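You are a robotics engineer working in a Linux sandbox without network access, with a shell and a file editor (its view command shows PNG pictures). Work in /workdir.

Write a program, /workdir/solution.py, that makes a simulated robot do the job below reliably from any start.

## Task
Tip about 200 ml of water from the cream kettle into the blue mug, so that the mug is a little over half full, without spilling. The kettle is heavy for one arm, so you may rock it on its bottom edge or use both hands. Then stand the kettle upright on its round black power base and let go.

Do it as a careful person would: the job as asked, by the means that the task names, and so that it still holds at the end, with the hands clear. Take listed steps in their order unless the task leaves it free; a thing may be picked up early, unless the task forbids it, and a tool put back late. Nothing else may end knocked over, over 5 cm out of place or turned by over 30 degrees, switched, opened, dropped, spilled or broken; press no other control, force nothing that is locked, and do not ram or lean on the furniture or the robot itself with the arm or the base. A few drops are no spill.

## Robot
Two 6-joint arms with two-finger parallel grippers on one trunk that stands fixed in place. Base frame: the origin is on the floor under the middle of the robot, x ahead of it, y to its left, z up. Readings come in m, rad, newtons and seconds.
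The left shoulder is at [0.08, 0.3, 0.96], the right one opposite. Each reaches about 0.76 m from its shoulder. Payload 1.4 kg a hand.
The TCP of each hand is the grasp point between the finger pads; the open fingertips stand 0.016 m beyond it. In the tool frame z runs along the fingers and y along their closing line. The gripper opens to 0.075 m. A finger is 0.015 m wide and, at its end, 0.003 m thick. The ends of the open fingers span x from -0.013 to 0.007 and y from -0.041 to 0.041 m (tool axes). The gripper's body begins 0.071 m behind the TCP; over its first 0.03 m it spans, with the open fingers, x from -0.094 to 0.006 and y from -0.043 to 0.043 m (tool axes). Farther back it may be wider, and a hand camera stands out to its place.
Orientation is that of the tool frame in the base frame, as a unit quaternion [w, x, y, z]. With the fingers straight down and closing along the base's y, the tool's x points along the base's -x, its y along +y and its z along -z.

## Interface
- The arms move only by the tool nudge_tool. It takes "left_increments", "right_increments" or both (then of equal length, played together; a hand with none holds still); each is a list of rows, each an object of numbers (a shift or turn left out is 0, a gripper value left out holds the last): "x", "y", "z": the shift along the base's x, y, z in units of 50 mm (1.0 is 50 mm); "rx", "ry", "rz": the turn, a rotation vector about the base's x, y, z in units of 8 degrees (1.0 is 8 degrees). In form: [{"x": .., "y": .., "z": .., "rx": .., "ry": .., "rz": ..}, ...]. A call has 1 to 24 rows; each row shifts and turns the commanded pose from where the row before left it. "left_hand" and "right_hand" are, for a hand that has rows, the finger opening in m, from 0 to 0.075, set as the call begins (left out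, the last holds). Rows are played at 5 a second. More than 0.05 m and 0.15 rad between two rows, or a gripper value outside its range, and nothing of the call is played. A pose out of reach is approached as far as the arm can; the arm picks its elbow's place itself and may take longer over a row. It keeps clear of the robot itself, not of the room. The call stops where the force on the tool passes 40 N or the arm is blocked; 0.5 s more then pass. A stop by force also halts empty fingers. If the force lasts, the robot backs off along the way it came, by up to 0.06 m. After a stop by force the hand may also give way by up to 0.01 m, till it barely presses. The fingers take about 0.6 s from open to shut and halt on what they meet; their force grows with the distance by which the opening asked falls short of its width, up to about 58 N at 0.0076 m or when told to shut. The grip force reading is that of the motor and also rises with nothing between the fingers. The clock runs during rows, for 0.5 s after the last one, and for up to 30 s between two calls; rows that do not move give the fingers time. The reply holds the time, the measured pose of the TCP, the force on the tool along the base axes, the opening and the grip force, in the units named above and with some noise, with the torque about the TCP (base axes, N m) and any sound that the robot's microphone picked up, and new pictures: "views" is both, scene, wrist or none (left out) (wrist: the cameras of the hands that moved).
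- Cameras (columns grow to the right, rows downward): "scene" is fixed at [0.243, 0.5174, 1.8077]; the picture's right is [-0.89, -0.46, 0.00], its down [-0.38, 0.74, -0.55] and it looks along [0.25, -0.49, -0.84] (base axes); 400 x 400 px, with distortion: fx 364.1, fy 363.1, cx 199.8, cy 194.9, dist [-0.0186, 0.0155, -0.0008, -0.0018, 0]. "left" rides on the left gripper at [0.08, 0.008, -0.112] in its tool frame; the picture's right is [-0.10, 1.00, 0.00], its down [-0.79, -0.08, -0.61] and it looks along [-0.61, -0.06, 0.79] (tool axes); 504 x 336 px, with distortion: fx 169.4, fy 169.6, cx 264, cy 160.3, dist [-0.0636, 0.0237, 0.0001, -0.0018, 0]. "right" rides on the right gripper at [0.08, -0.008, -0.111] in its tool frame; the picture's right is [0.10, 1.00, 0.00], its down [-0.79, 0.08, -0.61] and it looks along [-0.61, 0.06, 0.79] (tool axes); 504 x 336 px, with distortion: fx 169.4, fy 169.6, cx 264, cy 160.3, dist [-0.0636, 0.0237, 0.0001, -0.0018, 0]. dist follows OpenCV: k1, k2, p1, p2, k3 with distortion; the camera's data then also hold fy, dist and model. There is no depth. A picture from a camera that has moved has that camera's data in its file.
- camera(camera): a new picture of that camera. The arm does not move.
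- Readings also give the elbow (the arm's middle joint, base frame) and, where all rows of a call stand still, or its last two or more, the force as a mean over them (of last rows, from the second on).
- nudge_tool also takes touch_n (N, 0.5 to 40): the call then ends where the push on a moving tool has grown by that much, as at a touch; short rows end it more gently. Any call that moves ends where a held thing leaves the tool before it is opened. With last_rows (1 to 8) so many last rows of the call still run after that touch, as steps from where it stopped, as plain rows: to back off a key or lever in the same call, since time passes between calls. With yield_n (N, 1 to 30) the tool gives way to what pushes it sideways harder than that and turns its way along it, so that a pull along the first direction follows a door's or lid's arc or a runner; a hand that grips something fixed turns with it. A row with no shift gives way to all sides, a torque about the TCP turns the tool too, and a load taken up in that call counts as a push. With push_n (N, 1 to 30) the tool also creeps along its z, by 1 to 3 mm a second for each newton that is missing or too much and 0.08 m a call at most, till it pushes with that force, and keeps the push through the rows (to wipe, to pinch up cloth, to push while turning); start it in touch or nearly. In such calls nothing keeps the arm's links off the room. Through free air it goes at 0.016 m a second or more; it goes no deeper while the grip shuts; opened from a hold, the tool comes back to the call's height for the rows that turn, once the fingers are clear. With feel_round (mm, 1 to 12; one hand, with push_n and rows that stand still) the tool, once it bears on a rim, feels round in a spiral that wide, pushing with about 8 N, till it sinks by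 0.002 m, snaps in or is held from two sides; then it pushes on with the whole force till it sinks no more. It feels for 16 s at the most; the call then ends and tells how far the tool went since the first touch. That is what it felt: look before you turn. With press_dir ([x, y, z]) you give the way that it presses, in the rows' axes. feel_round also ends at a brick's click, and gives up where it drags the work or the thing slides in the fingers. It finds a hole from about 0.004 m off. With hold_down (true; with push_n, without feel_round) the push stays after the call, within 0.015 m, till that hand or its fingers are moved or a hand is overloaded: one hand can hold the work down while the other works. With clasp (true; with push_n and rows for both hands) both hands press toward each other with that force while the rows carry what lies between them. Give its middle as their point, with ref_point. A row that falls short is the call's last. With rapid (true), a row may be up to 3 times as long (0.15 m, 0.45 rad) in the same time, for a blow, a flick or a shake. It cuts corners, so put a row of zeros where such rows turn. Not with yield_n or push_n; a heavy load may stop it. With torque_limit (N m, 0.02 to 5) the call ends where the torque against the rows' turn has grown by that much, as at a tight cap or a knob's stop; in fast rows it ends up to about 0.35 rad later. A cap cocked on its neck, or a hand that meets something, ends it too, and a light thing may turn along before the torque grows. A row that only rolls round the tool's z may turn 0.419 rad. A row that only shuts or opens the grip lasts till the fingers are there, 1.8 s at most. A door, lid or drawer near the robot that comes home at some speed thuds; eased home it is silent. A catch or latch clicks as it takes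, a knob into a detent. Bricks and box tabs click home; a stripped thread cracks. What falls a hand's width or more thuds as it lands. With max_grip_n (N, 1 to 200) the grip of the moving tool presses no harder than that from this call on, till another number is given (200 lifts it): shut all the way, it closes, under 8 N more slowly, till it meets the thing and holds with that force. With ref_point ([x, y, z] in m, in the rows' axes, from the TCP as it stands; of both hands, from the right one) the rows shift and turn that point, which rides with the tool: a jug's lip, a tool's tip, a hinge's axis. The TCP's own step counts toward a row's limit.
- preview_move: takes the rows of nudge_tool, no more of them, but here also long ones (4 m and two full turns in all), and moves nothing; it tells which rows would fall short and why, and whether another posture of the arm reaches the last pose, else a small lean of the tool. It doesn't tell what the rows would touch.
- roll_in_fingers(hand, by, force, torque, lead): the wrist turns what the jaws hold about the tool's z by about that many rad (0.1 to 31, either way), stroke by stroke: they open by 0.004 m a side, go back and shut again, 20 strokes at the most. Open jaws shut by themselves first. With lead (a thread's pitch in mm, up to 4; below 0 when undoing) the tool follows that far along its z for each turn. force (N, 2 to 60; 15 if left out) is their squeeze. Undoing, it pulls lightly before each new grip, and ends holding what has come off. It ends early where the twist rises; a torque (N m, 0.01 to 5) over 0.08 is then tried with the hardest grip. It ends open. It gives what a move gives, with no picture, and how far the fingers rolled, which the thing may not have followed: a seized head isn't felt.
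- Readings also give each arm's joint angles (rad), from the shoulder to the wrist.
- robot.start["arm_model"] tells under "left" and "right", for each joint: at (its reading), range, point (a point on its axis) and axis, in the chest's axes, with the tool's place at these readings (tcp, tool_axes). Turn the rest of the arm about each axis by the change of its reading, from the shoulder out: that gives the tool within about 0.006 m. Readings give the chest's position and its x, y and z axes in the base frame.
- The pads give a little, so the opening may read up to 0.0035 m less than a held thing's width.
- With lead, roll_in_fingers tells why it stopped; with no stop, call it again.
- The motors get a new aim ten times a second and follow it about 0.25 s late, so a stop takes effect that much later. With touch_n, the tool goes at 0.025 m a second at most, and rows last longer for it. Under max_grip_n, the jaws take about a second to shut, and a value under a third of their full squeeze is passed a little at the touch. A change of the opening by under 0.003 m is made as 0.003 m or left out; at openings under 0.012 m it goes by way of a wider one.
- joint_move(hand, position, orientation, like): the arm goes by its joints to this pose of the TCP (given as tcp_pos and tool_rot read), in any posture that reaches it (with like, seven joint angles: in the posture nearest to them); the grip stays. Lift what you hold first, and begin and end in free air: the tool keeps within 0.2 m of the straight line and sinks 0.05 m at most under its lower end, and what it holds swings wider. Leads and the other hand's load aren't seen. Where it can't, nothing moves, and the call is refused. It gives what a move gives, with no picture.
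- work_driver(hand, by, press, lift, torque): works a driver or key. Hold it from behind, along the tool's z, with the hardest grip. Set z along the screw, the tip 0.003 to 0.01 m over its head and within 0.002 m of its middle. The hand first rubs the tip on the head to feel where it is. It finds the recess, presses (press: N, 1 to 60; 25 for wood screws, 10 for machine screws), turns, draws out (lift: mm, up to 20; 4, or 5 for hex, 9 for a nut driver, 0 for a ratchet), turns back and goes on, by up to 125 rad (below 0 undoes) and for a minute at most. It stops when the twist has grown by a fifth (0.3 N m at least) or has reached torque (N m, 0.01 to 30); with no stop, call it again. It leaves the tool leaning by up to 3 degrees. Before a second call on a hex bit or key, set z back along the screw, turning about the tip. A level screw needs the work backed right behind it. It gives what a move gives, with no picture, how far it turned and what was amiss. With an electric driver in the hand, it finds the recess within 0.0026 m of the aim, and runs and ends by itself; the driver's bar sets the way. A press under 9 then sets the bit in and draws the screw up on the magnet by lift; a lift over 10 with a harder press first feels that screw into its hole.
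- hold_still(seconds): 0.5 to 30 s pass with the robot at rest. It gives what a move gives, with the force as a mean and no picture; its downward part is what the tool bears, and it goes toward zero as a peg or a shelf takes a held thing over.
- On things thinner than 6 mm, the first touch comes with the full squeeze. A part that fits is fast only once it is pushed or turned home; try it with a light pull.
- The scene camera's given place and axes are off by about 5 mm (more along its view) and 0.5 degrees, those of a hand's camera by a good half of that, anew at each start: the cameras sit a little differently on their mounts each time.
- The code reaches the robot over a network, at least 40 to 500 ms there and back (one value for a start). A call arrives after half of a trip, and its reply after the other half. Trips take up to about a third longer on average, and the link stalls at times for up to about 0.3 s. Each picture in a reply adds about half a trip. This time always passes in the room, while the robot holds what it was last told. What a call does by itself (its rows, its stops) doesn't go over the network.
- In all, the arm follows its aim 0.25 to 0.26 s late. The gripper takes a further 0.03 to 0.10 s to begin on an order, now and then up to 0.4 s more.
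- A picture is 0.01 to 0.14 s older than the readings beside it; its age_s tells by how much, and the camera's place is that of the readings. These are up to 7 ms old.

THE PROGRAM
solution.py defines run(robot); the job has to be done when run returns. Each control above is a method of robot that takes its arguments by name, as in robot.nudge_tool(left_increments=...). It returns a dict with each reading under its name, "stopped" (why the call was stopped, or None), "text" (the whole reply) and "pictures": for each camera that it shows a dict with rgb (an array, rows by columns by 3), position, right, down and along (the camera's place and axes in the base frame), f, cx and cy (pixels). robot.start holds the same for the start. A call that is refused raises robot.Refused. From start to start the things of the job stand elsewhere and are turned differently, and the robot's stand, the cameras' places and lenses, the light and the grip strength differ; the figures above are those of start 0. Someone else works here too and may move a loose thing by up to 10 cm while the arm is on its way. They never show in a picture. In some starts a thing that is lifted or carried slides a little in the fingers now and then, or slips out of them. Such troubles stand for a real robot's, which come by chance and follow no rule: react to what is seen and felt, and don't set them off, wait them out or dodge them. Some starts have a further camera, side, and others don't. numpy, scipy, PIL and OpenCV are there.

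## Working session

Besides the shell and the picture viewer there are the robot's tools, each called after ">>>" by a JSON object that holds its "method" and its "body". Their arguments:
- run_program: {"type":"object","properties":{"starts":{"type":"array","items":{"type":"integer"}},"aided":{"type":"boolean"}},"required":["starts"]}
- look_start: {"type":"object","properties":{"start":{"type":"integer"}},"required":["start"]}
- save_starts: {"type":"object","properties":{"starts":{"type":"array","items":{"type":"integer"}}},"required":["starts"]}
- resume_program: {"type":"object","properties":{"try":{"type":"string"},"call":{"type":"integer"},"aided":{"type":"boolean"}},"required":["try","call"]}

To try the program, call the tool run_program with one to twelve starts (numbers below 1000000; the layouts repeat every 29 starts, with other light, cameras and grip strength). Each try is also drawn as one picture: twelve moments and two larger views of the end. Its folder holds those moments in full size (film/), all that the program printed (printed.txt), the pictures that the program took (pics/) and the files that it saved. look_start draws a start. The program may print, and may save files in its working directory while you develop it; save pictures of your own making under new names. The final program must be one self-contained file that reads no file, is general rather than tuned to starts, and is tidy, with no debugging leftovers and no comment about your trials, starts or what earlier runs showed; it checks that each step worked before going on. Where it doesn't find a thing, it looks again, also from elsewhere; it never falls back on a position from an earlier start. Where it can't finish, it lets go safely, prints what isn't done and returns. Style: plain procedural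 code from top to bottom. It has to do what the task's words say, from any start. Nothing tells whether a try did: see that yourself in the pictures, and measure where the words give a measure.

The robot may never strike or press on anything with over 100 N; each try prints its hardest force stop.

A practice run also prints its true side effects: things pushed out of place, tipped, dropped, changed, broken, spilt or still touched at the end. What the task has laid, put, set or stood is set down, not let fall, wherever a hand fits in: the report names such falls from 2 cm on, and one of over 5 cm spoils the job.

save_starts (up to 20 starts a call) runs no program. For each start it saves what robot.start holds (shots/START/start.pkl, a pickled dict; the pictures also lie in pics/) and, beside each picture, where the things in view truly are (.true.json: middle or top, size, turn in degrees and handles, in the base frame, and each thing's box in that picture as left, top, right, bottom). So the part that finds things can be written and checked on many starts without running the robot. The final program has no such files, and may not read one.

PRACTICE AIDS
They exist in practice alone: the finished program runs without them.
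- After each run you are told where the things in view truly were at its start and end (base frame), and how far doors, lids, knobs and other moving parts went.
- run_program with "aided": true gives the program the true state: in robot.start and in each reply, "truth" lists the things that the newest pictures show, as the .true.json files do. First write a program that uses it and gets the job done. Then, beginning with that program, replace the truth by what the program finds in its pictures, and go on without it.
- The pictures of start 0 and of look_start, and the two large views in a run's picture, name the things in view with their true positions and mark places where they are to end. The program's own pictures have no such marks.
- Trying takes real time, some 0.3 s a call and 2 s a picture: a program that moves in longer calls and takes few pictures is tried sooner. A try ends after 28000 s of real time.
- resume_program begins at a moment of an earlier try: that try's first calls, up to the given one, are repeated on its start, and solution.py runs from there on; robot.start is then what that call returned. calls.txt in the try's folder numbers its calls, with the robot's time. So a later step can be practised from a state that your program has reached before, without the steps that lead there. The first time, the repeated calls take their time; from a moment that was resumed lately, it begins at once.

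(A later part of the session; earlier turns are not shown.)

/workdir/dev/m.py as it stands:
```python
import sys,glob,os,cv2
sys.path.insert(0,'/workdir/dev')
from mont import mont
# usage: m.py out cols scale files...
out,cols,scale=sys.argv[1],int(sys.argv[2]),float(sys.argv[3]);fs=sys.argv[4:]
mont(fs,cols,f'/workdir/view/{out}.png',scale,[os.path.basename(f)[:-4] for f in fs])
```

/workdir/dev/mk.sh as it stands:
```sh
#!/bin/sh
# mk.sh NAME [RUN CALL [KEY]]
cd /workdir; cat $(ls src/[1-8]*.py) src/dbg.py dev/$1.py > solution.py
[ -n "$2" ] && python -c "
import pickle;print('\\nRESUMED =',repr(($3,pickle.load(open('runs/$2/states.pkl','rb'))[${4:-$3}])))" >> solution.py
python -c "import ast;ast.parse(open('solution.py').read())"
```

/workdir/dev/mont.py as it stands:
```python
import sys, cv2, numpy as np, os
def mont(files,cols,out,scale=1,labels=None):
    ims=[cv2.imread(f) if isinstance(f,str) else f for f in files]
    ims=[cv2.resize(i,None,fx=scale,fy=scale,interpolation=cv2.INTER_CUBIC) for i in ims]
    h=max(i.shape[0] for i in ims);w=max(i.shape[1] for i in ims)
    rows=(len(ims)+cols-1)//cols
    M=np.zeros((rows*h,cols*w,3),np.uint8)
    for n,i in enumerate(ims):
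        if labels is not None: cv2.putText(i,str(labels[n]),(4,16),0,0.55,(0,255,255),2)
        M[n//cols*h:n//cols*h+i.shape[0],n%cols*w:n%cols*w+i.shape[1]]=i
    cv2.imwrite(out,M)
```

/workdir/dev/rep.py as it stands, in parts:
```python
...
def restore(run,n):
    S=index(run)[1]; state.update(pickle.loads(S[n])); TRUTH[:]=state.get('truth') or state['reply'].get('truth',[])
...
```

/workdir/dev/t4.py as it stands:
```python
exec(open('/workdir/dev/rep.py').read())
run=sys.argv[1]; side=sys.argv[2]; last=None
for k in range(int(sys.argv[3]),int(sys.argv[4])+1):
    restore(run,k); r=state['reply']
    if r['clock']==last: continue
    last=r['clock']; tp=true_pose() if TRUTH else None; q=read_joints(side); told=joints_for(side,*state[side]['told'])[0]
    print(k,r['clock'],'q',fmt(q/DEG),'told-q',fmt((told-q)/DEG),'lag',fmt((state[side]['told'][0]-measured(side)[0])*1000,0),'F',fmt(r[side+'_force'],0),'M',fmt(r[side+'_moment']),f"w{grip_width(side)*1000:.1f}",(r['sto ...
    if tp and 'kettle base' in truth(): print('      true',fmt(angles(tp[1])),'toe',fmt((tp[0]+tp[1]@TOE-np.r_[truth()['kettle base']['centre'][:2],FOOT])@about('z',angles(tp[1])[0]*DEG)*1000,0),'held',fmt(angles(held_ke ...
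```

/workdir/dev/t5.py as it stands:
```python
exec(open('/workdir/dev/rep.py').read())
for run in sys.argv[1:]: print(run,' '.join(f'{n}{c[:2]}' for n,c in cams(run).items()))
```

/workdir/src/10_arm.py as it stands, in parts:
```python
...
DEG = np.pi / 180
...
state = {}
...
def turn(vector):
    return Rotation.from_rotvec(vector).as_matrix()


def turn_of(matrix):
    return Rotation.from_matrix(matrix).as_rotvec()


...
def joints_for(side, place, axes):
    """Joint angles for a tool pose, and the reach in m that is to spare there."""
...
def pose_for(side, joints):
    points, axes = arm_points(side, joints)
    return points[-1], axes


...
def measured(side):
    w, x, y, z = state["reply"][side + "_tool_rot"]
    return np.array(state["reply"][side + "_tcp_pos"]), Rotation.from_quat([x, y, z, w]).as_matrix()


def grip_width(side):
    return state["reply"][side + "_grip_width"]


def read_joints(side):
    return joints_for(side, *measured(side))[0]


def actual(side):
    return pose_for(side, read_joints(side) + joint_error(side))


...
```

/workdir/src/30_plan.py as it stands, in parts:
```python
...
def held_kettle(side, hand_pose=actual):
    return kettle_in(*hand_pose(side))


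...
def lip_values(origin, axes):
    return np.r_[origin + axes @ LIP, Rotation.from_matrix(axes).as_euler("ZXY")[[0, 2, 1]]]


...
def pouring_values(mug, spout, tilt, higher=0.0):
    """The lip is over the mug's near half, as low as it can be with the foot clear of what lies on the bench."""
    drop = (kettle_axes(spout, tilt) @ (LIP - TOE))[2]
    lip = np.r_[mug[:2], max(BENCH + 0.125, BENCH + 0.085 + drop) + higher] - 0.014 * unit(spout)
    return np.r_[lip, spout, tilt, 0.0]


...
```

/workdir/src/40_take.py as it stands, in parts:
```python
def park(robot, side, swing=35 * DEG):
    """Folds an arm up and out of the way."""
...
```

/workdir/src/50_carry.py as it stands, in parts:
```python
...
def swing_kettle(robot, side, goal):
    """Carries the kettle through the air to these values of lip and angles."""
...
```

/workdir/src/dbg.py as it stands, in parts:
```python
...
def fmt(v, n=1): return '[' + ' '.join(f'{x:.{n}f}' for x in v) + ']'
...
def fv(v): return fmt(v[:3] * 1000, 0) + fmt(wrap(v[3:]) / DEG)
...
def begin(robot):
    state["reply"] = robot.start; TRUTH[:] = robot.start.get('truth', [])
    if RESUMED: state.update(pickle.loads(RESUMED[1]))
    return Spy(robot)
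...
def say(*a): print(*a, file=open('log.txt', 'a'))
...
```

```bash
cd /workdir && python dev/t4.py 060_start2 left 86 122 | cut -c1-170; grep "fit1[4-9]\|fit20" runs/060_start2/log.txt | cut -c1-150
```

```text
86 187.5 q [-20.4 46.2 82.2 -49.4 -23.5 -4.3] told-q [-0.3 1.1 -1.2 0.6 -0.1 0.2] lag [2 -4 -6] F [-6 2 1] M [0.0 0.1 0.1] w22.7 
      true [41.3 0.1 -0.0] toe [77 -3 -0] held [42.0 0.1 -0.4] base [0.772, 0.09]
88 191.9 q [-17.1 47.2 72.6 -39.2 -27.2 -13.5] told-q [1.2 -1.0 -3.2 -5.6 1.5 0.9] lag [8 16 60] F [-10 1 -5] M [-0.2 -0.1 0.1] w25.1 
      true [39.9 4.7 1.7] toe [84 -2 -1] held [41.9 9.1 0.4] base [0.774, 0.09]
89 197.0 q [-12.5 33.6 88.3 -41.9 -51.7 -25.6] told-q [-0.2 -3.7 -1.8 -6.2 -0.4 -1.1] lag [-12 -0 66] F [7 -2 -11] M [-0.2 -0.2 0.0] w25.1 
      true [19.4 15.0 2.1] toe [-18 14 -2] held [21.3 19.5 0.3] base [0.774, 0.09]
91 202.3 q [-5.3 -2.7 76.0 5.6 -69.5 -40.2] told-q [0.1 -4.1 -4.3 -12.0 0.7 1.4] lag [-39 5 69] F [4 -2 -10] M [-0.2 0.6 0.2] w25.4 
      true [5.1 35.1 4.7] toe [-290 68 215] held [10.2 32.3 -0.2] base [0.773, 0.09]
93 208.0 q [-37.4 -6.5 100.3 -12.4 -67.4 -47.0] told-q [-0.2 -2.7 -3.6 -11.2 1.3 -0.4] lag [-14 10 61] F [1 -1 -9] M [0.2 0.4 0.1] w23.0 
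      true [-32.2 43.9 3.2] toe [-318 -372 121] held [-20.0 41.5 -0.5] base [0.773, 0.09]
95 215.8 q [-37.4 -6.5 100.3 -12.3 -67.3 -46.9] told-q [-0.1 -2.7 -3.7 -11.3 1.2 -0.4] lag [-14 10 62] F [0 -0 -12] M [0.1 0.4 0.1] w23.0 
      true [-32.1 44.0 3.2] toe [-319 -372 120] held [-29.2 42.8 5.1] base [0.773, 0.09]
99 220.1 q [-37.5 -8.3 119.9 -20.0 -58.1 -56.2] told-q [-0.1 -7.6 -7.2 -23.0 3.8 -2.9] lag [-28 25 150] F [-0 -0 -11] M [-0.2 0.0 0.1] w23.0 stopped in row 7 (left hand):
      true [-23.7 62.4 2.5] toe [-439 -315 22] held [-21.6 61.4 4.8] base [0.773, 0.09]
100 223.5 q [-37.8 -4.6 107.4 -24.7 -61.8 -59.5] told-q [0.2 -11.3 3.2 -18.3 7.5 0.4] lag [-35 38 93] F [0 0 -14] M [-0.1 0.4 0.1] w22.7 stopped in row 11 (left hand): th
      true [-31.6 54.6 2.1] toe [-345 -375 91] held [-25.1 51.6 0.6] base [0.773, 0.09]
101 225.6 q [-37.8 -4.5 107.4 -25.4 -60.2 -57.3] told-q [0.0 -0.1 0.0 0.7 -1.6 -2.2] lag [-6 2 -1] F [1 -1 -13] M [-0.0 0.2 0.1] w22.7 
      true [-29.6 51.7 2.8] toe [-341 -359 92] held [-23.4 49.0 0.9] base [0.773, 0.09]
102 227.5 q [-37.7 -11.9 121.1 -35.7 -57.9 -59.4] told-q [0.3 -3.6 -3.0 -13.0 3.6 0.4] lag [-12 16 74] F [4 -4 -11] M [0.1 0.2 0.1] w22.7 
      true [-27.7 50.0 0.9] toe [-373 -349 72] held [-21.1 47.2 -1.0] base [0.773, 0.09]
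103 229.5 q [-38.1 -13.9 110.6 -24.4 -56.8 -56.4] told-q [-0.1 -3.8 -4.8 -11.9 3.3 1.9] lag [-22 22 84] F [0 1 -17] M [0.0 0.2 0.1] w22.7 
      true [-26.4 46.0 1.3] toe [-371 -335 129] held [-20.2 43.2 -0.8] base [0.773, 0.09]
106 235.8 q [-38.2 -14.1 110.6 -24.4 -56.7 -56.3] told-q [-0.1 -3.7 -4.8 -11.8 3.1 1.8] lag [-22 22 83] F [1 0 -16] M [-0.0 0.2 0.1] w22.7 
      true [-26.4 46.0 1.3] toe [-371 -335 130] held [-20.1 43.0 -0.8] base [0.773, 0.09]
107 237.0 q [-38.2 -14.0 110.4 -24.1 -56.6 -56.3] told-q [-0.0 -3.1 -4.7 -12.3 3.2 1.8] lag [-19 20 81] F [0 1 -16] M [-0.1 0.3 0.1] w22.7 
      true [-26.2 45.9 1.7] toe [-372 -332 130] held [-20.1 43.1 -0.8] base [0.773, 0.09]
109 244.4 q [-38.2 -14.0 110.2 -24.1 -56.8 -56.3] told-q [-0.1 -3.2 -4.6 -12.2 3.3 1.8] lag [-19 20 80] F [1 -1 -17] M [-0.1 0.3 0.1] w22.7 
      true [-26.3 45.8 1.4] toe [-371 -335 131] held [-24.1 44.5 3.9] base [0.773, 0.09]
113 248.0 q [-38.4 -11.1 125.9 -29.7 -54.3 -62.5] told-q [-0.4 -5.8 -7.3 -24.6 7.2 -1.1] lag [-22 26 152] F [0 1 -14] M [-0.4 0.0 0.1] w22.7 stopped in row 5 (left hand):
      true [-24.7 63.6 2.0] toe [-445 -324 25] held [-23.5 62.9 4.5] base [0.773, 0.09]
114 251.4 q [-39.0 -5.7 112.8 -35.5 -57.2 -63.9] told-q [0.2 -11.9 3.8 -18.8 10.1 0.4] lag [-37 48 101] F [0 -1 -15] M [-0.2 0.5 0.2] w22.7 stopped in row 11 (left hand):
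      true [-30.4 53.0 2.1] toe [-345 -372 91] held [-26.5 51.0 1.3] base [0.773, 0.09]
115 253.6 q [-39.1 -5.4 112.9 -35.5 -55.7 -61.6] told-q [0.1 -0.3 -0.2 0.0 -1.5 -2.3] lag [-6 3 3] F [1 -0 -14] M [0.0 0.2 0.1] w22.7 
      true [-29.1 51.4 2.4] toe [-341 -362 88] held [-24.8 49.4 1.9] base [0.773, 0.09]
116 255.3 q [-38.7 -13.0 126.7 -47.3 -51.9 -64.1] told-q [0.2 -3.7 -3.0 -12.9 4.8 0.6] lag [-15 22 79] F [6 -6 -11] M [0.1 0.2 -0.0] w22.7 
      true [-25.4 48.5 -0.8] toe [-381 -339 75] held [-21.2 46.5 -1.5] base [0.773, 0.09]
117 257.8 q [-39.2 -12.4 120.1 -23.5 -52.4 -59.4] told-q [-0.1 -7.2 -8.0 -24.2 5.9 0.1] lag [-37 40 164] F [0 0 -14] M [-0.5 0.2 0.1] w22.7 stopped in row 7 (left hand): 
      true [-26.1 61.3 5.0] toe [-424 -323 56] held [-22.1 59.2 5.4] base [0.773, 0.09]
118 259.9 q [-39.3 -12.1 120.0 -22.8 -50.8 -57.6] told-q [0.1 -0.4 0.1 -0.7 -1.6 -1.8] lag [-6 2 4] F [1 0 -12] M [-0.1 0.1 0.1] w22.7 
      true [-23.3 59.7 5.3] toe [-428 -302 49] held [-20.5 58.5 6.4] base [0.773, 0.09]
119 263.1 q [-39.3 -12.4 120.9 -25.2 -54.1 -60.4] told-q [0.0 -7.2 -8.8 -26.3 6.7 0.3] lag [-39 43 171] F [1 -1 -10] M [-0.3 0.0 0.1] w22.7 stopped in row 10 (left hand):
      true [-26.9 60.5 3.5] toe [-423 -337 54] held [-24.0 59.2 4.8] base [0.773, 0.09]
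120 265.2 q [-39.4 -12.5 120.9 -25.7 -52.6 -58.9] told-q [0.1 0.0 -0.0 0.5 -1.6 -1.6] lag [-5 1 -1] F [1 -1 -14] M [-0.2 0.1 0.2] w22.7 
      true [-25.2 58.4 3.8] toe [-419 -322 54] held [-22.3 57.3 5.2] base [0.773, 0.09]
  fit14 kettle_in le[0.8 2.1 -1.8 5.1 0.4 -1.1]q0.69/0.37 d[-2 -1 -1 181 14 -55]
  fit15 standing_ scq0.52/1.00 siq0.83/1.00 ri[-0.4 -0.4 1.0 2.1 -1.0 -1.0]q0.84/1.00 d[-0 -0 4]
  fit16 standing_ ri[-0.4 -0.4 1.0 2.1 -1.0 -1.0]q0.86/1.00 d[0 -1 -2]
  fit17 kettle_in le[0.8 2.1 -1.8 5.0 0.4 -1.1]q0.70/0.37 d[-1 3 -1 106 25 7]
  fit18 standing_ scq0.56/1.00 siq0.84/1.00 ri[-0.4 -0.4 1.0 2.1 -1.0 -1.1]q0.89/1.00 d[-0 1 -4]
  fit19 standing_ ri[-0.4 -0.4 1.0 2.1 -1.0 -1.1]q0.85/1.00 d[1 -1 -2]
  fit20 kettle_in le[0.8 2.2 -1.8 5.0 0.4 -1.1]q0.76/0.40 d[1 7 -1 153 5 -90]
```

```bash
cd /workdir && sed -n 93,121p runs/060_start2/calls.txt | tr '\n' ';'; cat > dev/t11.py <<'E'
exec(open('/workdir/dev/rep.py').read())
run,n=sys.argv[1],int(sys.argv[2]); restore(run,n)
class Fake:
    def nudge_tool(s,**k):
        for r in k['left_increments']: print(fmt(np.array([r[a] for a in 'xyz'])*50),fmt(np.array([r['r'+a] for a in 'xyz'])*8))
        return state['reply']
print(fv(lip_values(*held_kettle('left',sent))), fv(pouring_values(state['mug'],state['spout'],50*DEG,0.025)))
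swing_kettle(Fake(),'left',pouring_values(state['mug'],state['spout'],50*DEG,0.025))
print(state['errors'][:6]/DEG, actual('left')[0]-measured('left')[0], read_joints('right')/DEG, measured('right')[0], measured('left')[0])
E
python dev/t11.py 060_start2 98; python dev/t4.py 060_start1 left 86 104 | cut -c1-170; python dev/t4.py 060_start17 left 102 106 | cut -c1-170;  python dev/t5.py 060_start2 | cut -c1-900
```

```text
93 208.0 s nudge_tool;94 208.1 s camera;95 215.8 s nudge_tool;96 215.9 s camera;97 216.2 s camera;98 216.4 s camera;99 220.1 s nudge_tool;100 223.5 s nudge_tool;101 225.6 s hold_still;102 227.5 s nudge_tool;103 229.5 s nudge_tool;104 229.7 s camera;105 230.0 s camera;106 235.8 s nudge_tool;107 237.0 s nudge_tool;108 237.3 s camera;109 244.4 s nudge_tool;110 244.5 s camera;111 244.8 s camera;112 245.0 s camera;113 248.0 s nudge_tool;114 251.4 s nudge_tool;115 253.6 s hold_still;116 255.3 s nudge_tool;117 257.8 s nudge_tool;118 259.9 s hold_still;119 263.1 s nudge_tool;120 265.2 s hold_still;121 265.4 s camera;[405 -131 1141][-30.1 46.3 5.0] [419 -110 1099][-20.4 50.0 0.0]
[-4.8 4.1 4.2] [-0.9 0.2 0.5]
[-3.8 4.4 2.8] [-2.0 0.7 1.4]
[1.9 0.8 -3.8] [-1.9 2.0 1.8]
[2.1 1.1 -3.9] [-2.0 2.0 1.6]
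[1.6 1.0 -2.9] [-1.5 1.4 1.1]
[0.6 0.4 -1.1] [-0.5 0.5 0.4]
[0.0 0.0 0.0] [0.0 0.0 0.0]
[ 0.8248  2.149  -1.8386  5.0583  0.4287 -1.1274] [ 0.0122 -0.0027 -0.0101] [-7.6917 27.992  65.7072 77.2249 80.5194 21.7642] [ 0.4445 -0.1837  1.1465] [ 0.2376 -0.0448  1.2519]
86 186.5 q [-21.3 45.0 84.4 -52.0 -21.6 -6.5] told-q [-0.3 0.4 -0.1 0.2 -0.1 0.4] lag [-1 -3 -4] F [-5 2 1] M [-0.1 -0.0 0.0] w22.6 
      true [41.1 0.1 0.0] toe [75 -0 -0] held [41.6 0.3 -0.3] base [0.772, 0.09]
88 191.2 q [-18.1 45.9 74.9 -42.5 -23.7 -14.4] told-q [0.8 -1.5 -2.1 -5.8 1.4 -0.1] lag [3 13 58] F [-11 2 -5] M [-0.1 -0.1 0.0] w22.6 
      true [41.4 8.1 0.4] toe [79 -2 -1] held [42.0 8.0 0.2] base [0.772, 0.09]
89 196.8 q [-13.8 32.7 90.9 -45.3 -46.9 -26.7] told-q [-0.3 -4.5 -1.4 -5.3 -1.7 -1.7] lag [-19 -2 69] F [-1 0 -1] M [0.1 -0.2 0.4] w25.2 stopped in row 22 (left hand): th
      true [16.9 13.7 4.5] toe [-8 7 -1] held [22.4 18.7 0.1] base [0.772, 0.09]
91 202.6 q [-6.9 -2.6 76.0 3.6 -67.2 -42.4] told-q [0.3 -5.3 -2.7 -11.9 1.5 2.6] lag [-42 8 69] F [2 -2 -16] M [0.1 0.5 0.1] w22.9 
      true [-9.7 36.6 4.0] toe [-289 -44 209] held [8.4 32.5 -0.6] base [0.772, 0.09]
93 208.3 q [-40.8 -6.9 100.2 -14.7 -64.1 -49.0] told-q [-0.0 -3.5 -2.2 -10.4 1.4 0.8] lag [-15 15 57] F [0 1 -11] M [0.2 0.2 0.1] w22.9 
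      true [-40.5 43.9 1.0] toe [-260 -451 121] held [-22.4 40.6 -1.3] base [0.772, 0.09]
94 209.2 q [-40.8 -6.9 100.3 -14.7 -64.1 -49.0] told-q [-0.0 -3.5 -2.2 -10.3 1.4 0.8] lag [-15 15 57] F [-1 -2 -11] M [0.2 0.2 0.1] w22.9 
      true [-40.5 43.9 1.0] toe [-260 -451 120] held [-22.4 40.6 -1.3] base [0.772, 0.09]
96 216.3 q [-40.9 -6.9 100.3 -14.8 -64.0 -48.9] told-q [0.0 -3.5 -2.3 -10.3 1.3 0.8] lag [-15 15 57] F [0 -0 -11] M [0.2 0.1 0.1] w22.9 
      true [-40.8 44.1 0.8] toe [-258 -454 120] held [-22.0 41.9 -10.7] base [0.772, 0.09]
100 219.3 q [-41.3 -0.2 86.1 17.1 -63.3 -29.7] told-q [0.0 -3.1 -3.6 -6.9 -3.1 0.7] lag [-17 12 56] F [-4 2 -18] M [-0.2 0.1 0.0] w22.9 
      true [-41.7 50.5 8.5] toe [-268 -423 92] held [-22.5 46.1 -1.0] base [0.772, 0.09]
104 223.7 q [-33.8 -0.1 97.0 1.9 -72.8 -40.0] told-q [0.5 -2.8 -2.4 -3.7 -4.7 0.4] lag [-18 14 37] F [3 -3 -8] M [0.1 -0.1 0.3] w22.9 
      true [-42.5 54.9 1.6] toe [-276 -420 64] held [-22.5 52.8 -5.8] base [0.772, 0.09]
102 221.9 q [-28.4 58.3 59.0 -36.4 -25.1 -6.6] told-q [-0.2 0.7 -0.2 0.1 0.1 1.0] lag [1 -1 -7] F [-6 3 0] M [-0.2 0.1 0.1] w23.1 
      true [33.0 0.1 0.2] toe [83 -4 -0] held [33.0 0.9 -0.5] base [0.76, -0.033]
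104 227.2 q [-25.0 64.0 45.4 -31.7 -30.6 -16.0] told-q [1.3 -2.1 -0.9 -7.3 2.6 -1.2] lag [7 21 63] F [3 -2 -1] M [0.2 -0.2 0.4] w22.3 stopped in row 8 (left hand): the ar
      true [32.9 7.5 2.1] toe [85 2 -2] held [32.6 7.3 1.2] base [0.761, -0.033]
105 232.7 q [-20.8 46.0 73.1 -47.2 -50.9 -35.8] told-q [-0.4 -4.0 -1.8 -5.6 -0.9 0.8] lag [-18 1 68] F [8 -3 -8] M [-0.1 0.0 0.1] w22.2 
      true [14.2 21.2 -0.1] toe [-24 23 -3] held [13.8 19.9 -1.5] base [0.761, -0.033]
060_start2 3le 6ri 7sc 9sc 10le 12sc 13le 16sc 27sc 28le 30sc 31le 34sc 45sc 46le 48sc 49le 52sc 63sc 64le 66sc 68sc 69si 70ri 72sc 73si 74ri 77sc 78le 80sc 81le 84sc 87le 90sc 92sc 94le 96sc 97si 98ri 104ri 105ri 108le 110sc 111si 112ri 121ri 122ri 129le 130sc 135sc 137sc 140sc 141si 142sc 146sc 147si 148sc 152sc 153si 154sc 161sc 162si 166sc 167le 169sc 171sc 172si 173ri 176sc 177si 178ri 181sc 182le 184sc 185le 189sc 192le 195sc 197sc 201le 203sc 204si 205ri 207ri 208si 209sc 212ri 213si 214sc 216ri 221ri 222ri 225le 227sc 228si 229ri 231ri 232si 233sc 235ri 236si 237sc 239ri 240si 241sc 243ri 244si 245sc 247ri 248si 249sc 251ri 252si 253sc 255ri 256si 257sc 259ri 260si 261sc 263ri 264si 265sc 267ri 268si 269sc 271ri 272si 273sc 275ri 276si 277sc 279ri 280ri 283le 284sc 285sc 286sc 295sc 296si 300sc 301si 302le 304sc 305si 307sc 308si 309le 311sc 312si 313ri 315sc 316si 317le 319sc 32
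```

```bash
cd /workdir && cat > dev/e40.py <<'E'
def quat(R): return Rotation.from_matrix(R).as_quat()[[3,0,1,2]].tolist()
def run(robot):
    robot = begin(robot); side='left'
    told0 = state[side]['told']; cur=[told0]
    R = [[-4.8,4.1,4.2,-0.9,0.2,0.5],[-3.8,4.4,2.8,-2.0,0.7,1.4],[1.9,0.8,-3.8,-1.9,2.0,1.8],[2.1,1.1,-3.9,-2.0,2.0,1.6],[1.6,1.0,-2.9,-1.5,1.4,1.1],[0.6,0.4,-1.1,-0.5,0.5,0.4],[0,0,0,0,0,0]]
    R=np.array(R,float); Z=np.zeros(6)
    def show(tag,t0):
        r=state['reply']; p,A=measured(side); tp,tA=cur[0]
        say(tag,f"dt{r['clock']-t0:.1f} lag{fmt((tp-p)*1000,0)}{np.linalg.norm(tp-p)*1000:.0f} ang{np.linalg.norm(turn_of(tA@A.T))/DEG:.1f} q{fmt(read_joints(side)/DEG,0)} dq{fmt((joints_for(side,tp,tA)[0]-read_joints(side))/DEG)} F{fmt(r[side+'_force'],0)}",(r['stopped'] or '')[:60])
    def go(tag,rows,**k):
        t0=state['reply']['clock']; rows=np.array(rows,float).reshape(-1,6)
        for r in rows: cur[0]=(cur[0][0]+r[:3]/1000,turn(r[3:]*DEG)@cur[0][1])
        state['reply']=robot.nudge_tool(left_increments=[dict(zip(("x","y","z","rx","ry","rz"),(r/[50,50,50,8,8,8]).tolist())) for r in rows],**k)
        show(tag,t0)
        if state['reply']['stopped']: back()
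    def back():
        t0=state['reply']['clock']
        try:
            state['reply']=robot.joint_move(hand=side,position=told0[0].tolist(),orientation=quat(told0[1])); cur[0]=told0; show('  jm',t0); 
        except robot.Refused as e: say('refused',e)
    go('still',[Z]*8)
    go('a',R[:2]); go('b',R[2:4]); go('c',R[4:]); go('still',[Z]*8)
    go('undo',-R[::-1]); go('all',R); 
    back(); say(state['reply']['text'][-500:])
    go('still',[Z]*8); go('all',R)
E
sh dev/mk.sh e40 060_start2 98
```

```text
(no output)
```

>>> {"method": "resume_program", "body": {"try": "060_start2", "call": 98, "aided": true}}

```text
start 2: the program ran to its end; ended at 237 s after 12 calls; force stops 0; side effects: kettle tipped; kettle is still touched; picture: runs/061_start2/film.png
truly, at the start (base frame, m): kettle middle [0.794, 0.068, 0.974], turned -45.0 degrees; mug middle [0.451, -0.103, 0.907], turned 45.0 degrees; kettle base middle [0.772, 0.091, 0.871], turned -45.0 degrees; ukulele middle [0.779, -0.41, 0.894], turned -137.0 degrees; cleaning sponge middle [0.587, -0.007, 0.875]; plug middle [0.511, 0.61, 0.886], turned -45.0 degrees; tap head middle [0.585, 0.514, 1.009], turned to 0.0 degrees (shut 0.0, open 85.0); ukulele a string middle [0.757, -0.412, 0.929], slid to -0.0 (shut 0.0, open 0.003); ukulele e string middle [0.765, -0.404, 0.929], slid to -0.0 (shut 0.0, open 0.003); ukulele c string middle [0.774, -0.397, 0.929], slid to -0.0 (shut 0.0, open 0.003); ukulele g string middle [0.782, -0.389, 0.929], slid to -0.0 (shut 0.0, open 0.003); picks drawer middle [0.748, -0.242, 0.66], slid to 0.0 (shut 0.0, open 0.35); bench tuner middle [0.82, -0.24, 0.87], turned -45.0 degrees; kettle switch middle [0.743, -0.017, 0.898], turned to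 0.0 degrees (shut 0.0, open 14.0)
truly, at the end (base frame, m): kettle middle [0.296, -0.064, 1.145], turned 151.0 degrees; mug middle [0.451, -0.103, 0.907], turned 45.0 degrees; kettle base middle [0.773, 0.09, 0.871], turned -45.0 degrees; kettle lid middle [0.371, -0.111, 1.201], turned to -0.0 degrees (shut 0.0, open 82.0); kettle switch middle [0.286, 0.056, 1.108], turned to -0.0 degrees (shut 0.0, open 14.0); cleaning sponge middle [0.587, -0.007, 0.875]; ukulele middle [0.779, -0.41, 0.894], turned -137.0 degrees; ukulele a string middle [0.757, -0.412, 0.929], slid to -0.0 (shut 0.0, open 0.003); metronome rod middle [0.863, -0.169, 0.99], turned to -0.0 degrees (shut -30.0, open 30.0); ukulele e string middle [0.765, -0.404, 0.929], slid to -0.0 (shut 0.0, open 0.003); ukulele c string middle [0.774, -0.397, 0.929], slid to -0.0 (shut 0.0, open 0.003); ukulele g string middle [0.782, -0.389, 0.929], slid to -0.0 (shut 0.0, open 0.003)
truly, parts that move: tap head turns from 0 (shut) to 85 (open) degrees: 0 at the start, 0 to 0 on the way, 0 at the end; ukulele a string slides from 0 (shut) to 3 (open) mm: -0 at the start, -0 to -0 on the way, -0 at the end; ukulele e string slides from 0 (shut) to 3 (open) mm: -0 at the start, -0 to -0 on the way, -0 at the end; ukulele c string slides from 0 (shut) to 3 (open) mm: -0 at the start, -0 to -0 on the way, -0 at the end; ukulele g string slides from 0 (shut) to 3 (open) mm: -0 at the start, -0 to -0 on the way, -0 at the end; picks drawer slides from 0 (shut) to 350 (open) mm: 0 at the start, 0 to 0 on the way, 0 at the end; kettle switch turns from 0 (shut) to 14 (open) degrees: 0 at the start, 0 to 0 on the way, -0 at the end; room light switch rocker turns from -7 (shut) to 7 (open) degrees: 7 at the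 start, 7 to 7 on the way, 7 at the end
```

```bash
cd /workdir; cat runs/061*/log.txt | cut -c1-200
```

```text
still dt3.0 lag[-14 10 62]64 ang17.3 q[-37 -6 100 -12 -67 -47] dq[-0.1 -2.6 -3.7 -11.5 1.2 -0.6] F[-0 -0 -12] 
a dt1.0 lag[-20 17 73]78 ang18.9 q[-38 -8 105 -17 -65 -50] dq[0.0 -4.2 -3.5 -12.1 1.8 -1.2] F[5 -4 -11] 
b dt1.1 lag[-19 18 77]82 ang19.4 q[-38 -11 113 -27 -60 -56] dq[-0.1 -4.3 -3.6 -11.7 3.1 -0.6] F[4 -5 -10] 
c dt1.7 lag[-27 25 149]154 ang35.1 q[-37 -8 120 -21 -58 -57] dq[-0.1 -7.6 -7.5 -21.9 4.0 -2.5] F[0 1 -14] stopped in row 3 (left hand): the arm was blocked; the comma
  jm dt1.1 lag[-19 14 58]63 ang15.2 q[-37 -6 100 -14 -66 -46] dq[-0.1 -3.0 -3.4 -9.7 -0.3 -1.0] F[1 -0 -10] 
still dt2.3 lag[-15 12 59]62 ang16.4 q[-37 -6 100 -14 -67 -47] dq[-0.1 -3.0 -3.4 -10.0 1.0 0.1] F[-0 0 -12] 
undo dt2.0 lag[-21 12 60]65 ang17.1 q[-39 5 73 29 -71 -19] dq[-0.2 -3.1 -4.3 -8.7 -3.4 0.5] F[-5 3 -22] 
all dt2.1 lag[-22 18 70]76 ang18.8 q[-38 -5 100 -12 -66 -47] dq[0.1 -4.6 -3.2 -11.4 0.3 -0.5] F[4 -4 -10] 
  jm dt0.8 lag[-22 18 70]76 ang18.8 q[-38 -5 100 -12 -66 -47] dq[0.1 -4.6 -3.2 -11.4 0.3 -0.5] F[4 -5 -10] 
 0.0, 1.742, -0.211, 0.412, 0.819]
left_elbow: [0.0588, 0.301, 1.223]
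right_tcp_pos: [0.4446, -0.1837, 1.1467]
right_tool_rot: [-0.018, 0.143, 0.749, 0.647]
right_force: [-0.5, 0.4, 0.0]
right_moment: [-0.01, -0.02, -0.01]
right_grip_width: 0.0
right_gripper_force: 36.4
right_joint angles: [-0.134, 0.49, 0.0, 1.143, 1.349, 0.166, 0.379]
right_elbow: [0.2031, -0.3189, 1.1929]
chest position: [0.0, 0.0002, 0.96]
chest axes: [[1.0, 0.0, -0.0001], [0.0, 1.0, 0.0], [0.0001, 0.0, 1.0]]
stops so far: 1
still dt2.2 lag[-22 18 70]76 ang18.8 q[-38 -5 100 -12 -66 -47] dq[0.1 -4.6 -3.3 -11.4 0.3 -0.5] F[3 -5 -10] 
all dt2.7 lag[-28 26 150]155 ang35.7 q[-38 -8 120 -20 -58 -56] dq[0.0 -8.0 -6.9 -22.9 4.0 -2.8] F[1 -1 -10] stopped in row 7 (left hand): the arm was blocked; the comma
  jm dt1.1 lag[-20 14 60]65 ang15.5 q[-38 -6 100 -14 -65 -46] dq[-0.0 -3.0 -3.7 -9.7 -0.7 -1.0] F[1 -2 -9] 
```

```bash
cd /workdir && for s in 0 1 2 6 17 14; do d=runs/060_start$s; echo $s $(stat -c %y $d/fit00_left.jpg | cut -c12-19) $(stat -c %y $d/log.txt | cut -c12-19) $(stat -c %y $d/film.png | cut -c12-19); done; ls -l --time-style=full-iso runs/060_start6/pics/*.png | awk '{print substr($7,1,8), $9}' | sed 's/runs.*pics.//' | head -12 | tr '\n' ' '; echo; ls -l --time-style=full-iso runs/060_start6/*.jpg | awk '{print substr($7,1,8), $9}' | sed 's/runs.*start6.//' | tr '\n' ' '; echo; awk '{printf "%s:%s%s ", $1,$2,substr($4,1,1)}' runs/060_start6/calls.txt; nproc; uptime
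```

```text
0 01:19:12 01:40:16 00:00:00
1 01:20:02 01:44:49 00:00:00
2 01:19:11 02:26:49 00:00:00
6 01:19:10 01:38:31 00:00:00
17 01:19:07 01:44:40 00:00:00
14 01:20:04 01:41:33 00:00:00
00:00:00 000_left.png 00:00:00 000_right.png 00:00:00 000_scene.png 00:00:00 004_left.png 00:00:00 008_right.png 00:00:00 009_scene.png 00:00:00 012_scene.png 00:00:00 013_left.png 00:00:00 016_scene.png 00:00:00 017_left.png 00:00:00 021_scene.png 00:00:00 036_scene.png 
01:19:10 fit00_left.jpg 01:19:20 fit01_right.jpg 01:19:36 fit02_left.jpg 01:19:36 fit02_scene.jpg 01:19:49 fit03_left.jpg 01:19:49 fit03_scene.jpg 01:20:59 fit04_left.jpg 01:20:59 fit04_scene.jpg 01:21:33 fit05_right.jpg 01:21:33 fit05_scene.jpg 01:21:40 fit06_right.jpg 01:21:40 fit06_scene.jpg 01:22:00 fit07_left.jpg 01:22:00 fit07_scene.jpg 01:22:07 fit08_left.jpg 01:22:07 fit08_scene.jpg 01:22:34 fit09_left.jpg 01:23:33 fit10_left.jpg 01:23:58 fit11_right.jpg 01:23:58 fit11_scene.jpg 01:24:05 fit12_right.jpg 01:24:07 fit13_right.jpg 01:24:07 fit13_scene.jpg 01:24:07 fit14_scene.jpg 01:24:15 fit15_right.jpg 01:24:17 fit16_right.jpg 01:24:17 fit16_scene.jpg 01:24:24 fit17_right.jpg 01:24:52 fit19_right.jpg 01:26:17 fit24_right.jpg 01:26:17 fit24_scene.jpg 01:27:50 fit29_right.jpg 01:30:06 fit34_right.jpg 01:30:06 fit34_scene.jpg 01:32:55 fit39_right.jpg 01:35:41 fit43_left.jpg 01:35:50 fit44_scene.jpg 01:36:17 fit45_scene.jpg 01:37:24 fit46_scene.jpg 01:38:31 fit47_scene.jpg 
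1:2.2n 2:5.7n 3:5.8c 4:8.3n 5:11.1n 6:11.3c 7:11.6c 8:16.7n 9:16.8c 10:17.7c 11:23.0n 12:23.1c 13:24.1c 14:30.9n 15:32.4n 16:32.6c 17:36.5n 18:38.5n 19:41.6n 20:46.1n 21:47.4n 22:49.2n 23:51.7n 24:55.0n 25:60.5n 26:61.3n 27:61.5c 28:62.4c 29:66.4n 30:66.5c 31:78.9n 32:81.3n 33:81.5c 34:81.8c 35:84.2n 36:84.4c 37:84.6c 38:91.1n 39:93.6n 40:97.3n 41:97.4c 42:98.3c 43:101.3n 44:101.4c 45:102.1c 46:107.0n 47:109.1n 48:109.2c 49:112.6n 50:114.8n 51:115.0c 52:119.4n 53:124.5n 54:124.7c 55:129.9n 56:130.0c 57:135.0n 58:135.1c 59:142.6n 60:145.1n 61:145.2c 62:145.5c 63:147.4n 64:147.6c 65:147.9c 66:150.6n 67:150.8c 68:151.1c 69:153.6n 70:153.7c 71:154.1c 72:156.2n 73:156.3c 74:156.7c 75:158.8n 76:159.0c 77:159.3c 78:161.4n 79:161.6c 80:161.9c 81:163.9n 82:164.1c 83:164.4c 84:166.5n 85:166.7c 86:167.0c 87:168.9n 88:169.0c 89:169.3c 90:171.5n 91:171.7c 92:172.0c 93:173.8n 94:174.0c 95:174.3c 96:176.5n 97:176.6c 98:176.9c 99:178.8n 100:179.0c 101:179.3c 102:181.3n 103:181.5c 104:181.8c 105:183.6n 106:183.8c 107:187.2n 108:190.0n 109:190.2c 110:195.8n 111:198.1n 112:198.3c 113:200.4c 114:206.0n 115:206.2c 116:211.5n 117:211.7c 118:217.3n 119:220.3n 120:220.5c 121:220.8c 122:222.2n 123:224.9n 124:227.8n 125:229.8n 126:235.3n 127:237.4n 128:237.6c 2
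 03:05:52 up 10:23,  0 users,  load average: 0.00, 0.02, 0.00
```

```bash
cd /workdir && cat > dev/e41.py <<'E'
def quat(R): return Rotation.from_matrix(R).as_quat()[[3,0,1,2]].tolist()
def run(robot):
    robot = begin(robot); side='left'
    park(robot,'right')
    cur=[state[side]['told']]; Z=np.zeros(6)
    def show(tag,t0):
        r=state['reply']; p,A=measured(side); tp,tA=cur[0]
        say(tag,f"dt{r['clock']-t0:.1f} lag{fmt((tp-p)*1000,0)}{np.linalg.norm(tp-p)*1000:.0f} true{np.linalg.norm(tp-actual(side)[0])*1000:.0f} ang{np.linalg.norm(turn_of(tA@A.T))/DEG:.1f} q{fmt(read_joints(side)/DEG,1)} F{fmt(r[side+'_force'],0)} w{grip_width(side)*1000:.1f}",(r['stopped'] or '')[:60])
    def go(tag,rows,who='left',**k):
        t0=state['reply']['clock']; rows=np.array(rows,float).reshape(-1,6); before=cur[0]
        if who=='left':
            for r in rows: cur[0]=(cur[0][0]+r[:3]/1000,turn(r[3:]*DEG)@cur[0][1])
        state['reply']=robot.nudge_tool(**{who+'_increments':[dict(zip(("x","y","z","rx","ry","rz"),(r/[50,50,50,8,8,8]).tolist())) for r in rows]},**k)
        show(tag,t0)
        if state['reply']['stopped']: jm('  back',before)
    def jm(tag,told):
        t0=state['reply']['clock']
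        try:
            state['reply']=robot.joint_move(hand=side,position=told[0].tolist(),orientation=quat(told[1])); cur[0]=told; show(tag,t0)
        except robot.Refused as e: say('refused',e)
    q=joints_for(side,*cur[0])[0]
    for k in range(1,5):
        jm(f'jm{k}',pose_for(side,q+np.array([0,2,-5,2,6,0])*k*DEG))
    go('still',[Z]*6)
    go('right',[[0,0,5,0,0,0]]*2+[Z]*4,'right')
    p,A=cur[0]
    for k in range(1,4): jm('jm small',(p,turn(A[:,2]*-k*DEG)@A))
    go('one 1mm',[[0,0,1,0,0,0]])
    go('one 4mm',[[0,0,4,0,0,0]])
    go('one rot',[np.r_[0,0,0,A[:,2]]])
    go('one 10mm',[[0,0,10,0,0,0]])
    go('two+0',[[0,0,-8,0,0,0]]*2+[Z])
    go('two+00',[[0,0,8,0,0,0]]*2+[Z]*2)
    go('two+0000',[[0,0,-8,0,0,0]]*2+[Z]*4)
    go('slow',[[0,0,0.5,0,0,0]]*8)
    go('slow2',[[0,0,2,0,0,0]]*8)
E
sh dev/mk.sh e41 060_start2 98
```

```text
(no output)
```

>>> {"method": "resume_program", "body": {"try": "060_start2", "call": 98, "aided": true}}

```text
start 2: the program ran to its end; ended at 258 s after 28 calls; force stops 0; side effects: kettle tipped; spilled 43 ml or g; kettle is still touched; something was spilt; picture: runs/062_start2/film.png
truly, at the start (base frame, m): kettle middle [0.794, 0.068, 0.974], turned -45.0 degrees; mug middle [0.451, -0.103, 0.907], turned 45.0 degrees; kettle base middle [0.772, 0.091, 0.871], turned -45.0 degrees; ukulele middle [0.779, -0.41, 0.894], turned -137.0 degrees; cleaning sponge middle [0.587, -0.007, 0.875]; plug middle [0.511, 0.61, 0.886], turned -45.0 degrees; tap head middle [0.585, 0.514, 1.009], turned to 0.0 degrees (shut 0.0, open 85.0); ukulele a string middle [0.757, -0.412, 0.929], slid to -0.0 (shut 0.0, open 0.003); ukulele e string middle [0.765, -0.404, 0.929], slid to -0.0 (shut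 0.0, open 0.003); ukulele c string middle [0.774, -0.397, 0.929], slid to -0.0 (shut 0.0, open 0.003); ukulele g string middle [0.782, -0.389, 0.929], slid to -0.0 (shut 0.0, open 0.003); picks drawer middle [0.748, -0.242, 0.66], slid to 0.0 (shut 0.0, open 0.35); bench tuner middle [0.82, -0.24, 0.87], turned -45.0 degrees; kettle switch middle [0.743, -0.017, 0.898], turned to 0.0 degrees (shut 0.0, open 14.0)
truly, at the end (base frame, m): kettle middle [0.38, -0.103, 1.192], turned 168.0 degrees; mug middle [0.451, -0.103, 0.907], turned 45.0 degrees; kettle base middle [0.773, 0.09, 0.871], turned -45.0 degrees; kettle lid middle [0.472, -0.119, 1.239], turned to -0.0 degrees (shut 0.0, open 82.0); kettle switch middle [0.326, 0.003, 1.155], turned to -0.0 degrees (shut 0.0, open 14.0)
truly, parts that move: tap head turns from 0 (shut) to 85 (open) degrees: 0 at the start, 0 to 0 on the way, 0 at the end; ukulele a string slides from 0 (shut) to 3 (open) mm: -0 at the start, -0 to -0 on the way, -0 at the end; ukulele e string slides from 0 (shut) to 3 (open) mm: -0 at the start, -0 to -0 on the way, -0 at the end; ukulele c string slides from 0 (shut) to 3 (open) mm: -0 at the start, -0 to -0 on the way, -0 at the end; ukulele g string slides from 0 (shut) to 3 (open) mm: -0 at the start, -0 to -0 on the way, -0 at the end; picks drawer slides from 0 (shut) to 350 (open) mm: 0 at the start, 0 to 0 on the way, 0 at the end; kettle switch turns from 0 (shut) to 14 (open) degrees: 0 at the start, 0 to 0 on the way, -0 at the end; kettle lid turns from 0 (shut) to 82 (open) degrees: -0 at the start, -0 to -0 on the way, -0 at the end
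```

```bash
cd /workdir; cat runs/062*/log.txt | cut -c1-200
```

```text
jm1 dt0.9 lag[-21 16 75]80 true96 ang18.4 q[-37.4 -3.6 96.0 -10.8 -61.0 -47.0] F[-5 5 -20] w23.0 
jm2 dt0.9 lag[-24 19 83]89 true107 ang19.5 q[-37.5 -1.7 91.3 -8.0 -54.9 -47.1] F[-4 4 -20] w23.0 
jm3 dt0.9 lag[-29 23 95]102 true122 ang21.0 q[-37.6 0.4 86.6 -4.6 -48.5 -46.8] F[-5 4 -20] w23.0 
jm4 dt0.9 lag[-35 27 105]114 true135 ang22.0 q[-37.5 2.7 81.6 -1.9 -42.4 -46.7] F[-7 6 -23] w23.0 
still dt2.4 lag[-50 35 203]212 true230 ang41.7 q[-37.4 6.8 85.5 10.5 -41.6 -45.6] F[1 1 -14] w23.0 stopped in row 6 (left hand): the arm was blocked; the comma
  back dt0.9 lag[-49 32 115]129 true151 ang22.8 q[-37.6 4.2 81.2 -1.4 -40.1 -45.2] F[2 -1 -16] w23.0 
right dt1.8 lag[-42 32 114]125 true146 ang23.3 q[-37.7 4.0 81.3 -1.3 -41.7 -46.3] F[2 -2 -14] w23.0 
jm small dt0.9 lag[-42 31 113]125 true146 ang23.2 q[-37.5 4.0 81.2 -1.2 -41.8 -47.0] F[0 -1 -15] w23.0 
jm small dt0.9 lag[-41 31 113]124 true145 ang23.2 q[-37.5 4.0 81.3 -1.4 -42.0 -48.2] F[3 -1 -13] w23.0 
jm small dt0.8 lag[-42 31 113]124 true145 ang22.9 q[-37.4 4.0 81.4 -1.5 -42.0 -48.7] F[0 0 -15] w23.0 
one 1mm dt1.5 lag[-58 39 215]226 true244 ang42.3 q[-37.4 8.4 85.0 11.2 -40.4 -46.6] F[2 -1 -14] w23.0 stopped in row 1 (left hand): the arm was blocked; the comma
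  back dt0.9 lag[-49 32 112]126 true148 ang21.7 q[-37.4 4.5 81.2 -2.7 -40.5 -48.0] F[0 -1 -14] w23.0 
one 4mm dt1.4 lag[-57 40 211]222 true241 ang41.9 q[-37.4 8.6 83.9 11.3 -41.0 -47.2] F[2 -1 -13] w23.0 stopped in row 1 (left hand): the arm was blocked; the comma
  back dt0.9 lag[-47 32 110]124 true146 ang21.5 q[-37.5 4.3 81.2 -2.7 -40.6 -48.0] F[1 -1 -14] w23.0 
one rot dt1.4 lag[-54 39 203]214 true233 ang41.1 q[-37.4 8.0 84.7 9.8 -41.8 -47.1] F[1 0 -12] w23.0 stopped in row 1 (left hand): the arm was blocked; the comma
  back dt1.0 lag[-49 34 113]128 true150 ang22.5 q[-37.4 5.1 80.3 -1.6 -41.0 -48.1] F[3 -4 -14] w23.0 
one 10mm dt1.3 lag[-54 38 200]211 true230 ang40.5 q[-37.4 8.2 81.5 12.6 -41.5 -47.5] F[1 -0 -11] w23.0 stopped in row 1 (left hand): the arm was blocked; the comma
  back dt1.0 lag[-46 31 107]121 true143 ang21.4 q[-37.4 4.4 80.4 -2.0 -41.1 -48.0] F[-1 -0 -17] w23.0 
two+0 dt1.9 lag[-54 37 207]217 true235 ang42.2 q[-37.4 7.3 88.7 8.3 -41.2 -47.0] F[1 -1 -13] w23.0 stopped in row 3 (left hand): the arm was blocked; the comma
  back dt0.9 lag[-48 32 109]123 true145 ang21.4 q[-37.5 4.3 80.6 -1.7 -40.1 -47.2] F[2 -2 -15] w23.0 
two+00 dt2.0 lag[-55 38 202]212 true231 ang41.2 q[-37.3 8.8 79.2 15.1 -41.2 -47.3] F[2 -1 -12] w23.0 stopped in row 4 (left hand): the arm was blocked; the comma
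  back dt0.9 lag[-46 32 107]120 true142 ang21.0 q[-37.4 4.5 80.3 -2.1 -41.0 -47.7] F[-1 1 -16] w23.0 
two+0000 dt2.4 lag[-56 36 212]223 true241 ang42.6 q[-37.2 7.4 89.1 8.6 -40.6 -46.2] F[2 -1 -12] w22.7 stopped in row 6 (left hand): the arm was blocked; the comma
  back dt1.0 lag[-52 34 111]127 true149 ang20.8 q[-37.3 5.2 80.6 -3.3 -40.7 -47.3] F[1 -2 -14] w22.7 
slow dt2.8 lag[-60 39 216]228 true247 ang42.2 q[-37.2 9.2 83.7 11.7 -41.0 -46.4] F[2 -1 -12] w22.7 stopped in row 8 (left hand): the arm was blocked; the comma
  back dt0.9 lag[-50 33 114]129 true151 ang22.2 q[-37.5 4.6 81.0 -1.7 -40.0 -47.2] F[-2 0 -16] w22.7 
slow2 dt2.3 lag[-37 29 106]116 true137 ang21.7 q[-37.4 4.8 75.7 2.3 -42.4 -48.6] F[-8 7 -24] w22.7 
```

```bash
cd /workdir && cat dev/t8.py; grep "tipped" runs/060_start1/log.txt | head -4 | cut -c1-170; grep "tipped" runs/060_start0/log.txt | sed -n '1p;5p;10p' | cut -c1-170; grep "tipped" runs/060_start6/log.txt | sed -n '1p;5p;10p' | cut -c1-170;  grep -h "^pour" runs/060_start{0,1,6,14,17}/log.txt | awk '{print $3,$4,$5,$6,$7,$9,$10,$11,$12}' | awk 'NR%3==1' ; python dev/m.py a 3 0.62 runs/060_start1/fit13_left.jpg runs/060_start1/fit14_left.jpg runs/060_start1/fit60_left.jpg runs/060_start2/fit13_left.jpg runs/060_start2/fit14_left.jpg runs/060_start2/fit33_left.jpg
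```

```text
exec(open('/workdir/dev/rep.py').read())
import time
ims=[];names=[]
for run,ns in (('059_start0',(67,74,131)),('059_start2',(87,143,189,196,258)),('059_start10',(89,96,165)),('059_start17',(52,59,135))):
  for n in ns:
    side=cams(run)[n]; R=Replay(run,n); t=time.time(); h0=held_kettle(side); ok=see_grasp(R,side); a=LAST['fit']; h=held_kettle(side); tp=true_pose()
    g=state['grasp']; print(run,n,ok,a[4],a[5],f'{time.time()-t:.1f}s grasp',fmt((g[0]-BAR)*1000,0),fmt(turn_of(g[1]@HAND_ON_BAR.T)/DEG),'true-held',*( (fv(lip_values(*tp)-lip_values(*h0)),'->',fv(lip_values(*tp)-lip_values(*h))) if tp else ()))
    im=overlay(a[0][0],a[1],a[2],2,mask=True); ims.append(cv2.resize(im,None,fx=.6,fy=.6,interpolation=cv2.INTER_AREA));names.append(f'{run[9:]} {n}')
mont(ims[1:13],4,'/workdir/view/a.png',1,names[1:13])
  fit17 tipped_ke ri[0.0 -0.4 0.4 3.8 -2.9 -2.3]q0.29/0.42 siq0.30/0.81 scq0.16/0.63 d[-0 28 -2 104 -69 201]
  fit18 tipped_ke siq0.36/0.73 scq0.13/0.69 d[27 19 5 62 -43 92]
  fit19 tipped_ke scq0.83/0.66 d[-28 -31 -14 -300 15 159]
  fit21 tipped_ke ri[0.0 -0.4 0.4 3.8 -2.9 -2.3]q0.43/0.37 siq0.62/0.86 scq0.80/0.67 d[-7 -3 -3 -46 7 -26]
  fit15 tipped_ke ri[-1.2 -1.9 2.3 0.7 2.0 -8.8]q0.52/0.42 scq0.94/0.32 d[-6 -2 -10 3 1 6]
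  fit21 tipped_ke ri[-1.2 -1.9 2.3 0.7 2.0 -8.8]q0.65/0.50 d[0 -2 1 9 -5 -5]
  fit29 tipped_ke ri[-1.2 -1.9 2.3 0.7 2.0 -8.8]q0.65/0.54 scq0.91/0.21 d[2 -2 0 -18 -12 -16]
  fit13 tipped_ke ri[0.9 -0.4 0.8 -0.9 -0.1 -0.3]q0.24/0.46 scq0.66/0.73 d[5 15 4 36 -51 -19]
  fit20 tipped_ke ri[0.9 -0.4 0.8 -0.9 -0.1 -0.3]q0.53/0.52 scq0.79/0.64 d[0 0 0 5 -2 -1]
  fit30 tipped_ke ri[0.9 -0.4 0.8 -0.9 -0.1 -0.3]q0.69/0.55 scq0.85/0.58 d[1 -1 0 -7 -4 -2]
t50.0 seen47.6 lip[-8 -1 251] w22.9 true[-14 -3 239]
t62.0 seen62.6 lip[-16 -2 177] w22.9 true[-16 3 175]
t68.0 seen69.0 lip[-14 -2 160] w22.9 true[-15 5 158]
t73.3 seen74.3 lip[-13 -6 143] w22.9 true[-13 7 141]
t77.2 seen77.4 lip[-14 -3 133] w22.9 true[-15 7 131]
t0.0 seen42.0 lip[-13 -6 295] w22.9 true[-16 -0 290]
t55.0 seen55.7 lip[-18 -6 195] w22.9 true[-16 -6 195]
t64.0 seen62.1 lip[-15 -1 178] w22.6 true[-12 1 177]
t70.0 seen68.7 lip[-9 8 151] w22.6 true[-6 10 150]
t73.3 seen72.0 lip[-15 2 145] w22.6 true[-14 4 146]
t77.2 seen75.3 lip[-15 4 130] w22.6 true[-13 5 131]
t80.6 seen79.5 lip[-18 4 120] w22.6 true[-14 6 121]
t50.0 seen48.5 lip[-11 2 242] w22.8 true[-14 6 229]
t62.0 seen61.0 lip[-11 -3 185] w22.4 true[-11 -0 186]
t68.0 seen67.7 lip[-13 -1 160] w22.4 true[-13 0 160]
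t74.0 seen73.1 lip[-12 -4 143] w22.4 true[-13 -2 144]
t77.9 seen76.1 lip[-11 -3 132] w22.4 true[-13 -2 133]
t0.0 seen40.7 lip[-11 1 283] w22.4 true[-15 1 279]
t60.0 seen61.2 lip[-15 5 179] w22.8 true[-13 6 179]
t66.0 seen65.1 lip[-12 1 161] w22.8 true[-12 1 162]
t72.0 seen70.3 lip[-11 -0 152] w22.8 true[-12 -0 152]
t77.3 seen74.6 lip[-10 -1 137] w22.8 true[-10 0 135]
t80.6 seen78.8 lip[-17 -0 125] w22.8 true[-17 -0 124]
t50.0 seen49.1 lip[-4 10 246] w22.0 true[-6 7 235]
t62.0 seen62.4 lip[-15 1 179] w22.0 true[-15 5 178]
t68.0 seen68.3 lip[-16 2 160] w22.0 true[-15 4 162]
t73.3 seen73.8 lip[-16 -0 143] w22.0 true[-17 3 144]
t77.2 seen76.5 lip[-14 -1 138] w22.0 true[-15 3 138]
t80.2 seen79.4 lip[-13 -1 131] w22.0 true[-15 1 131]
```

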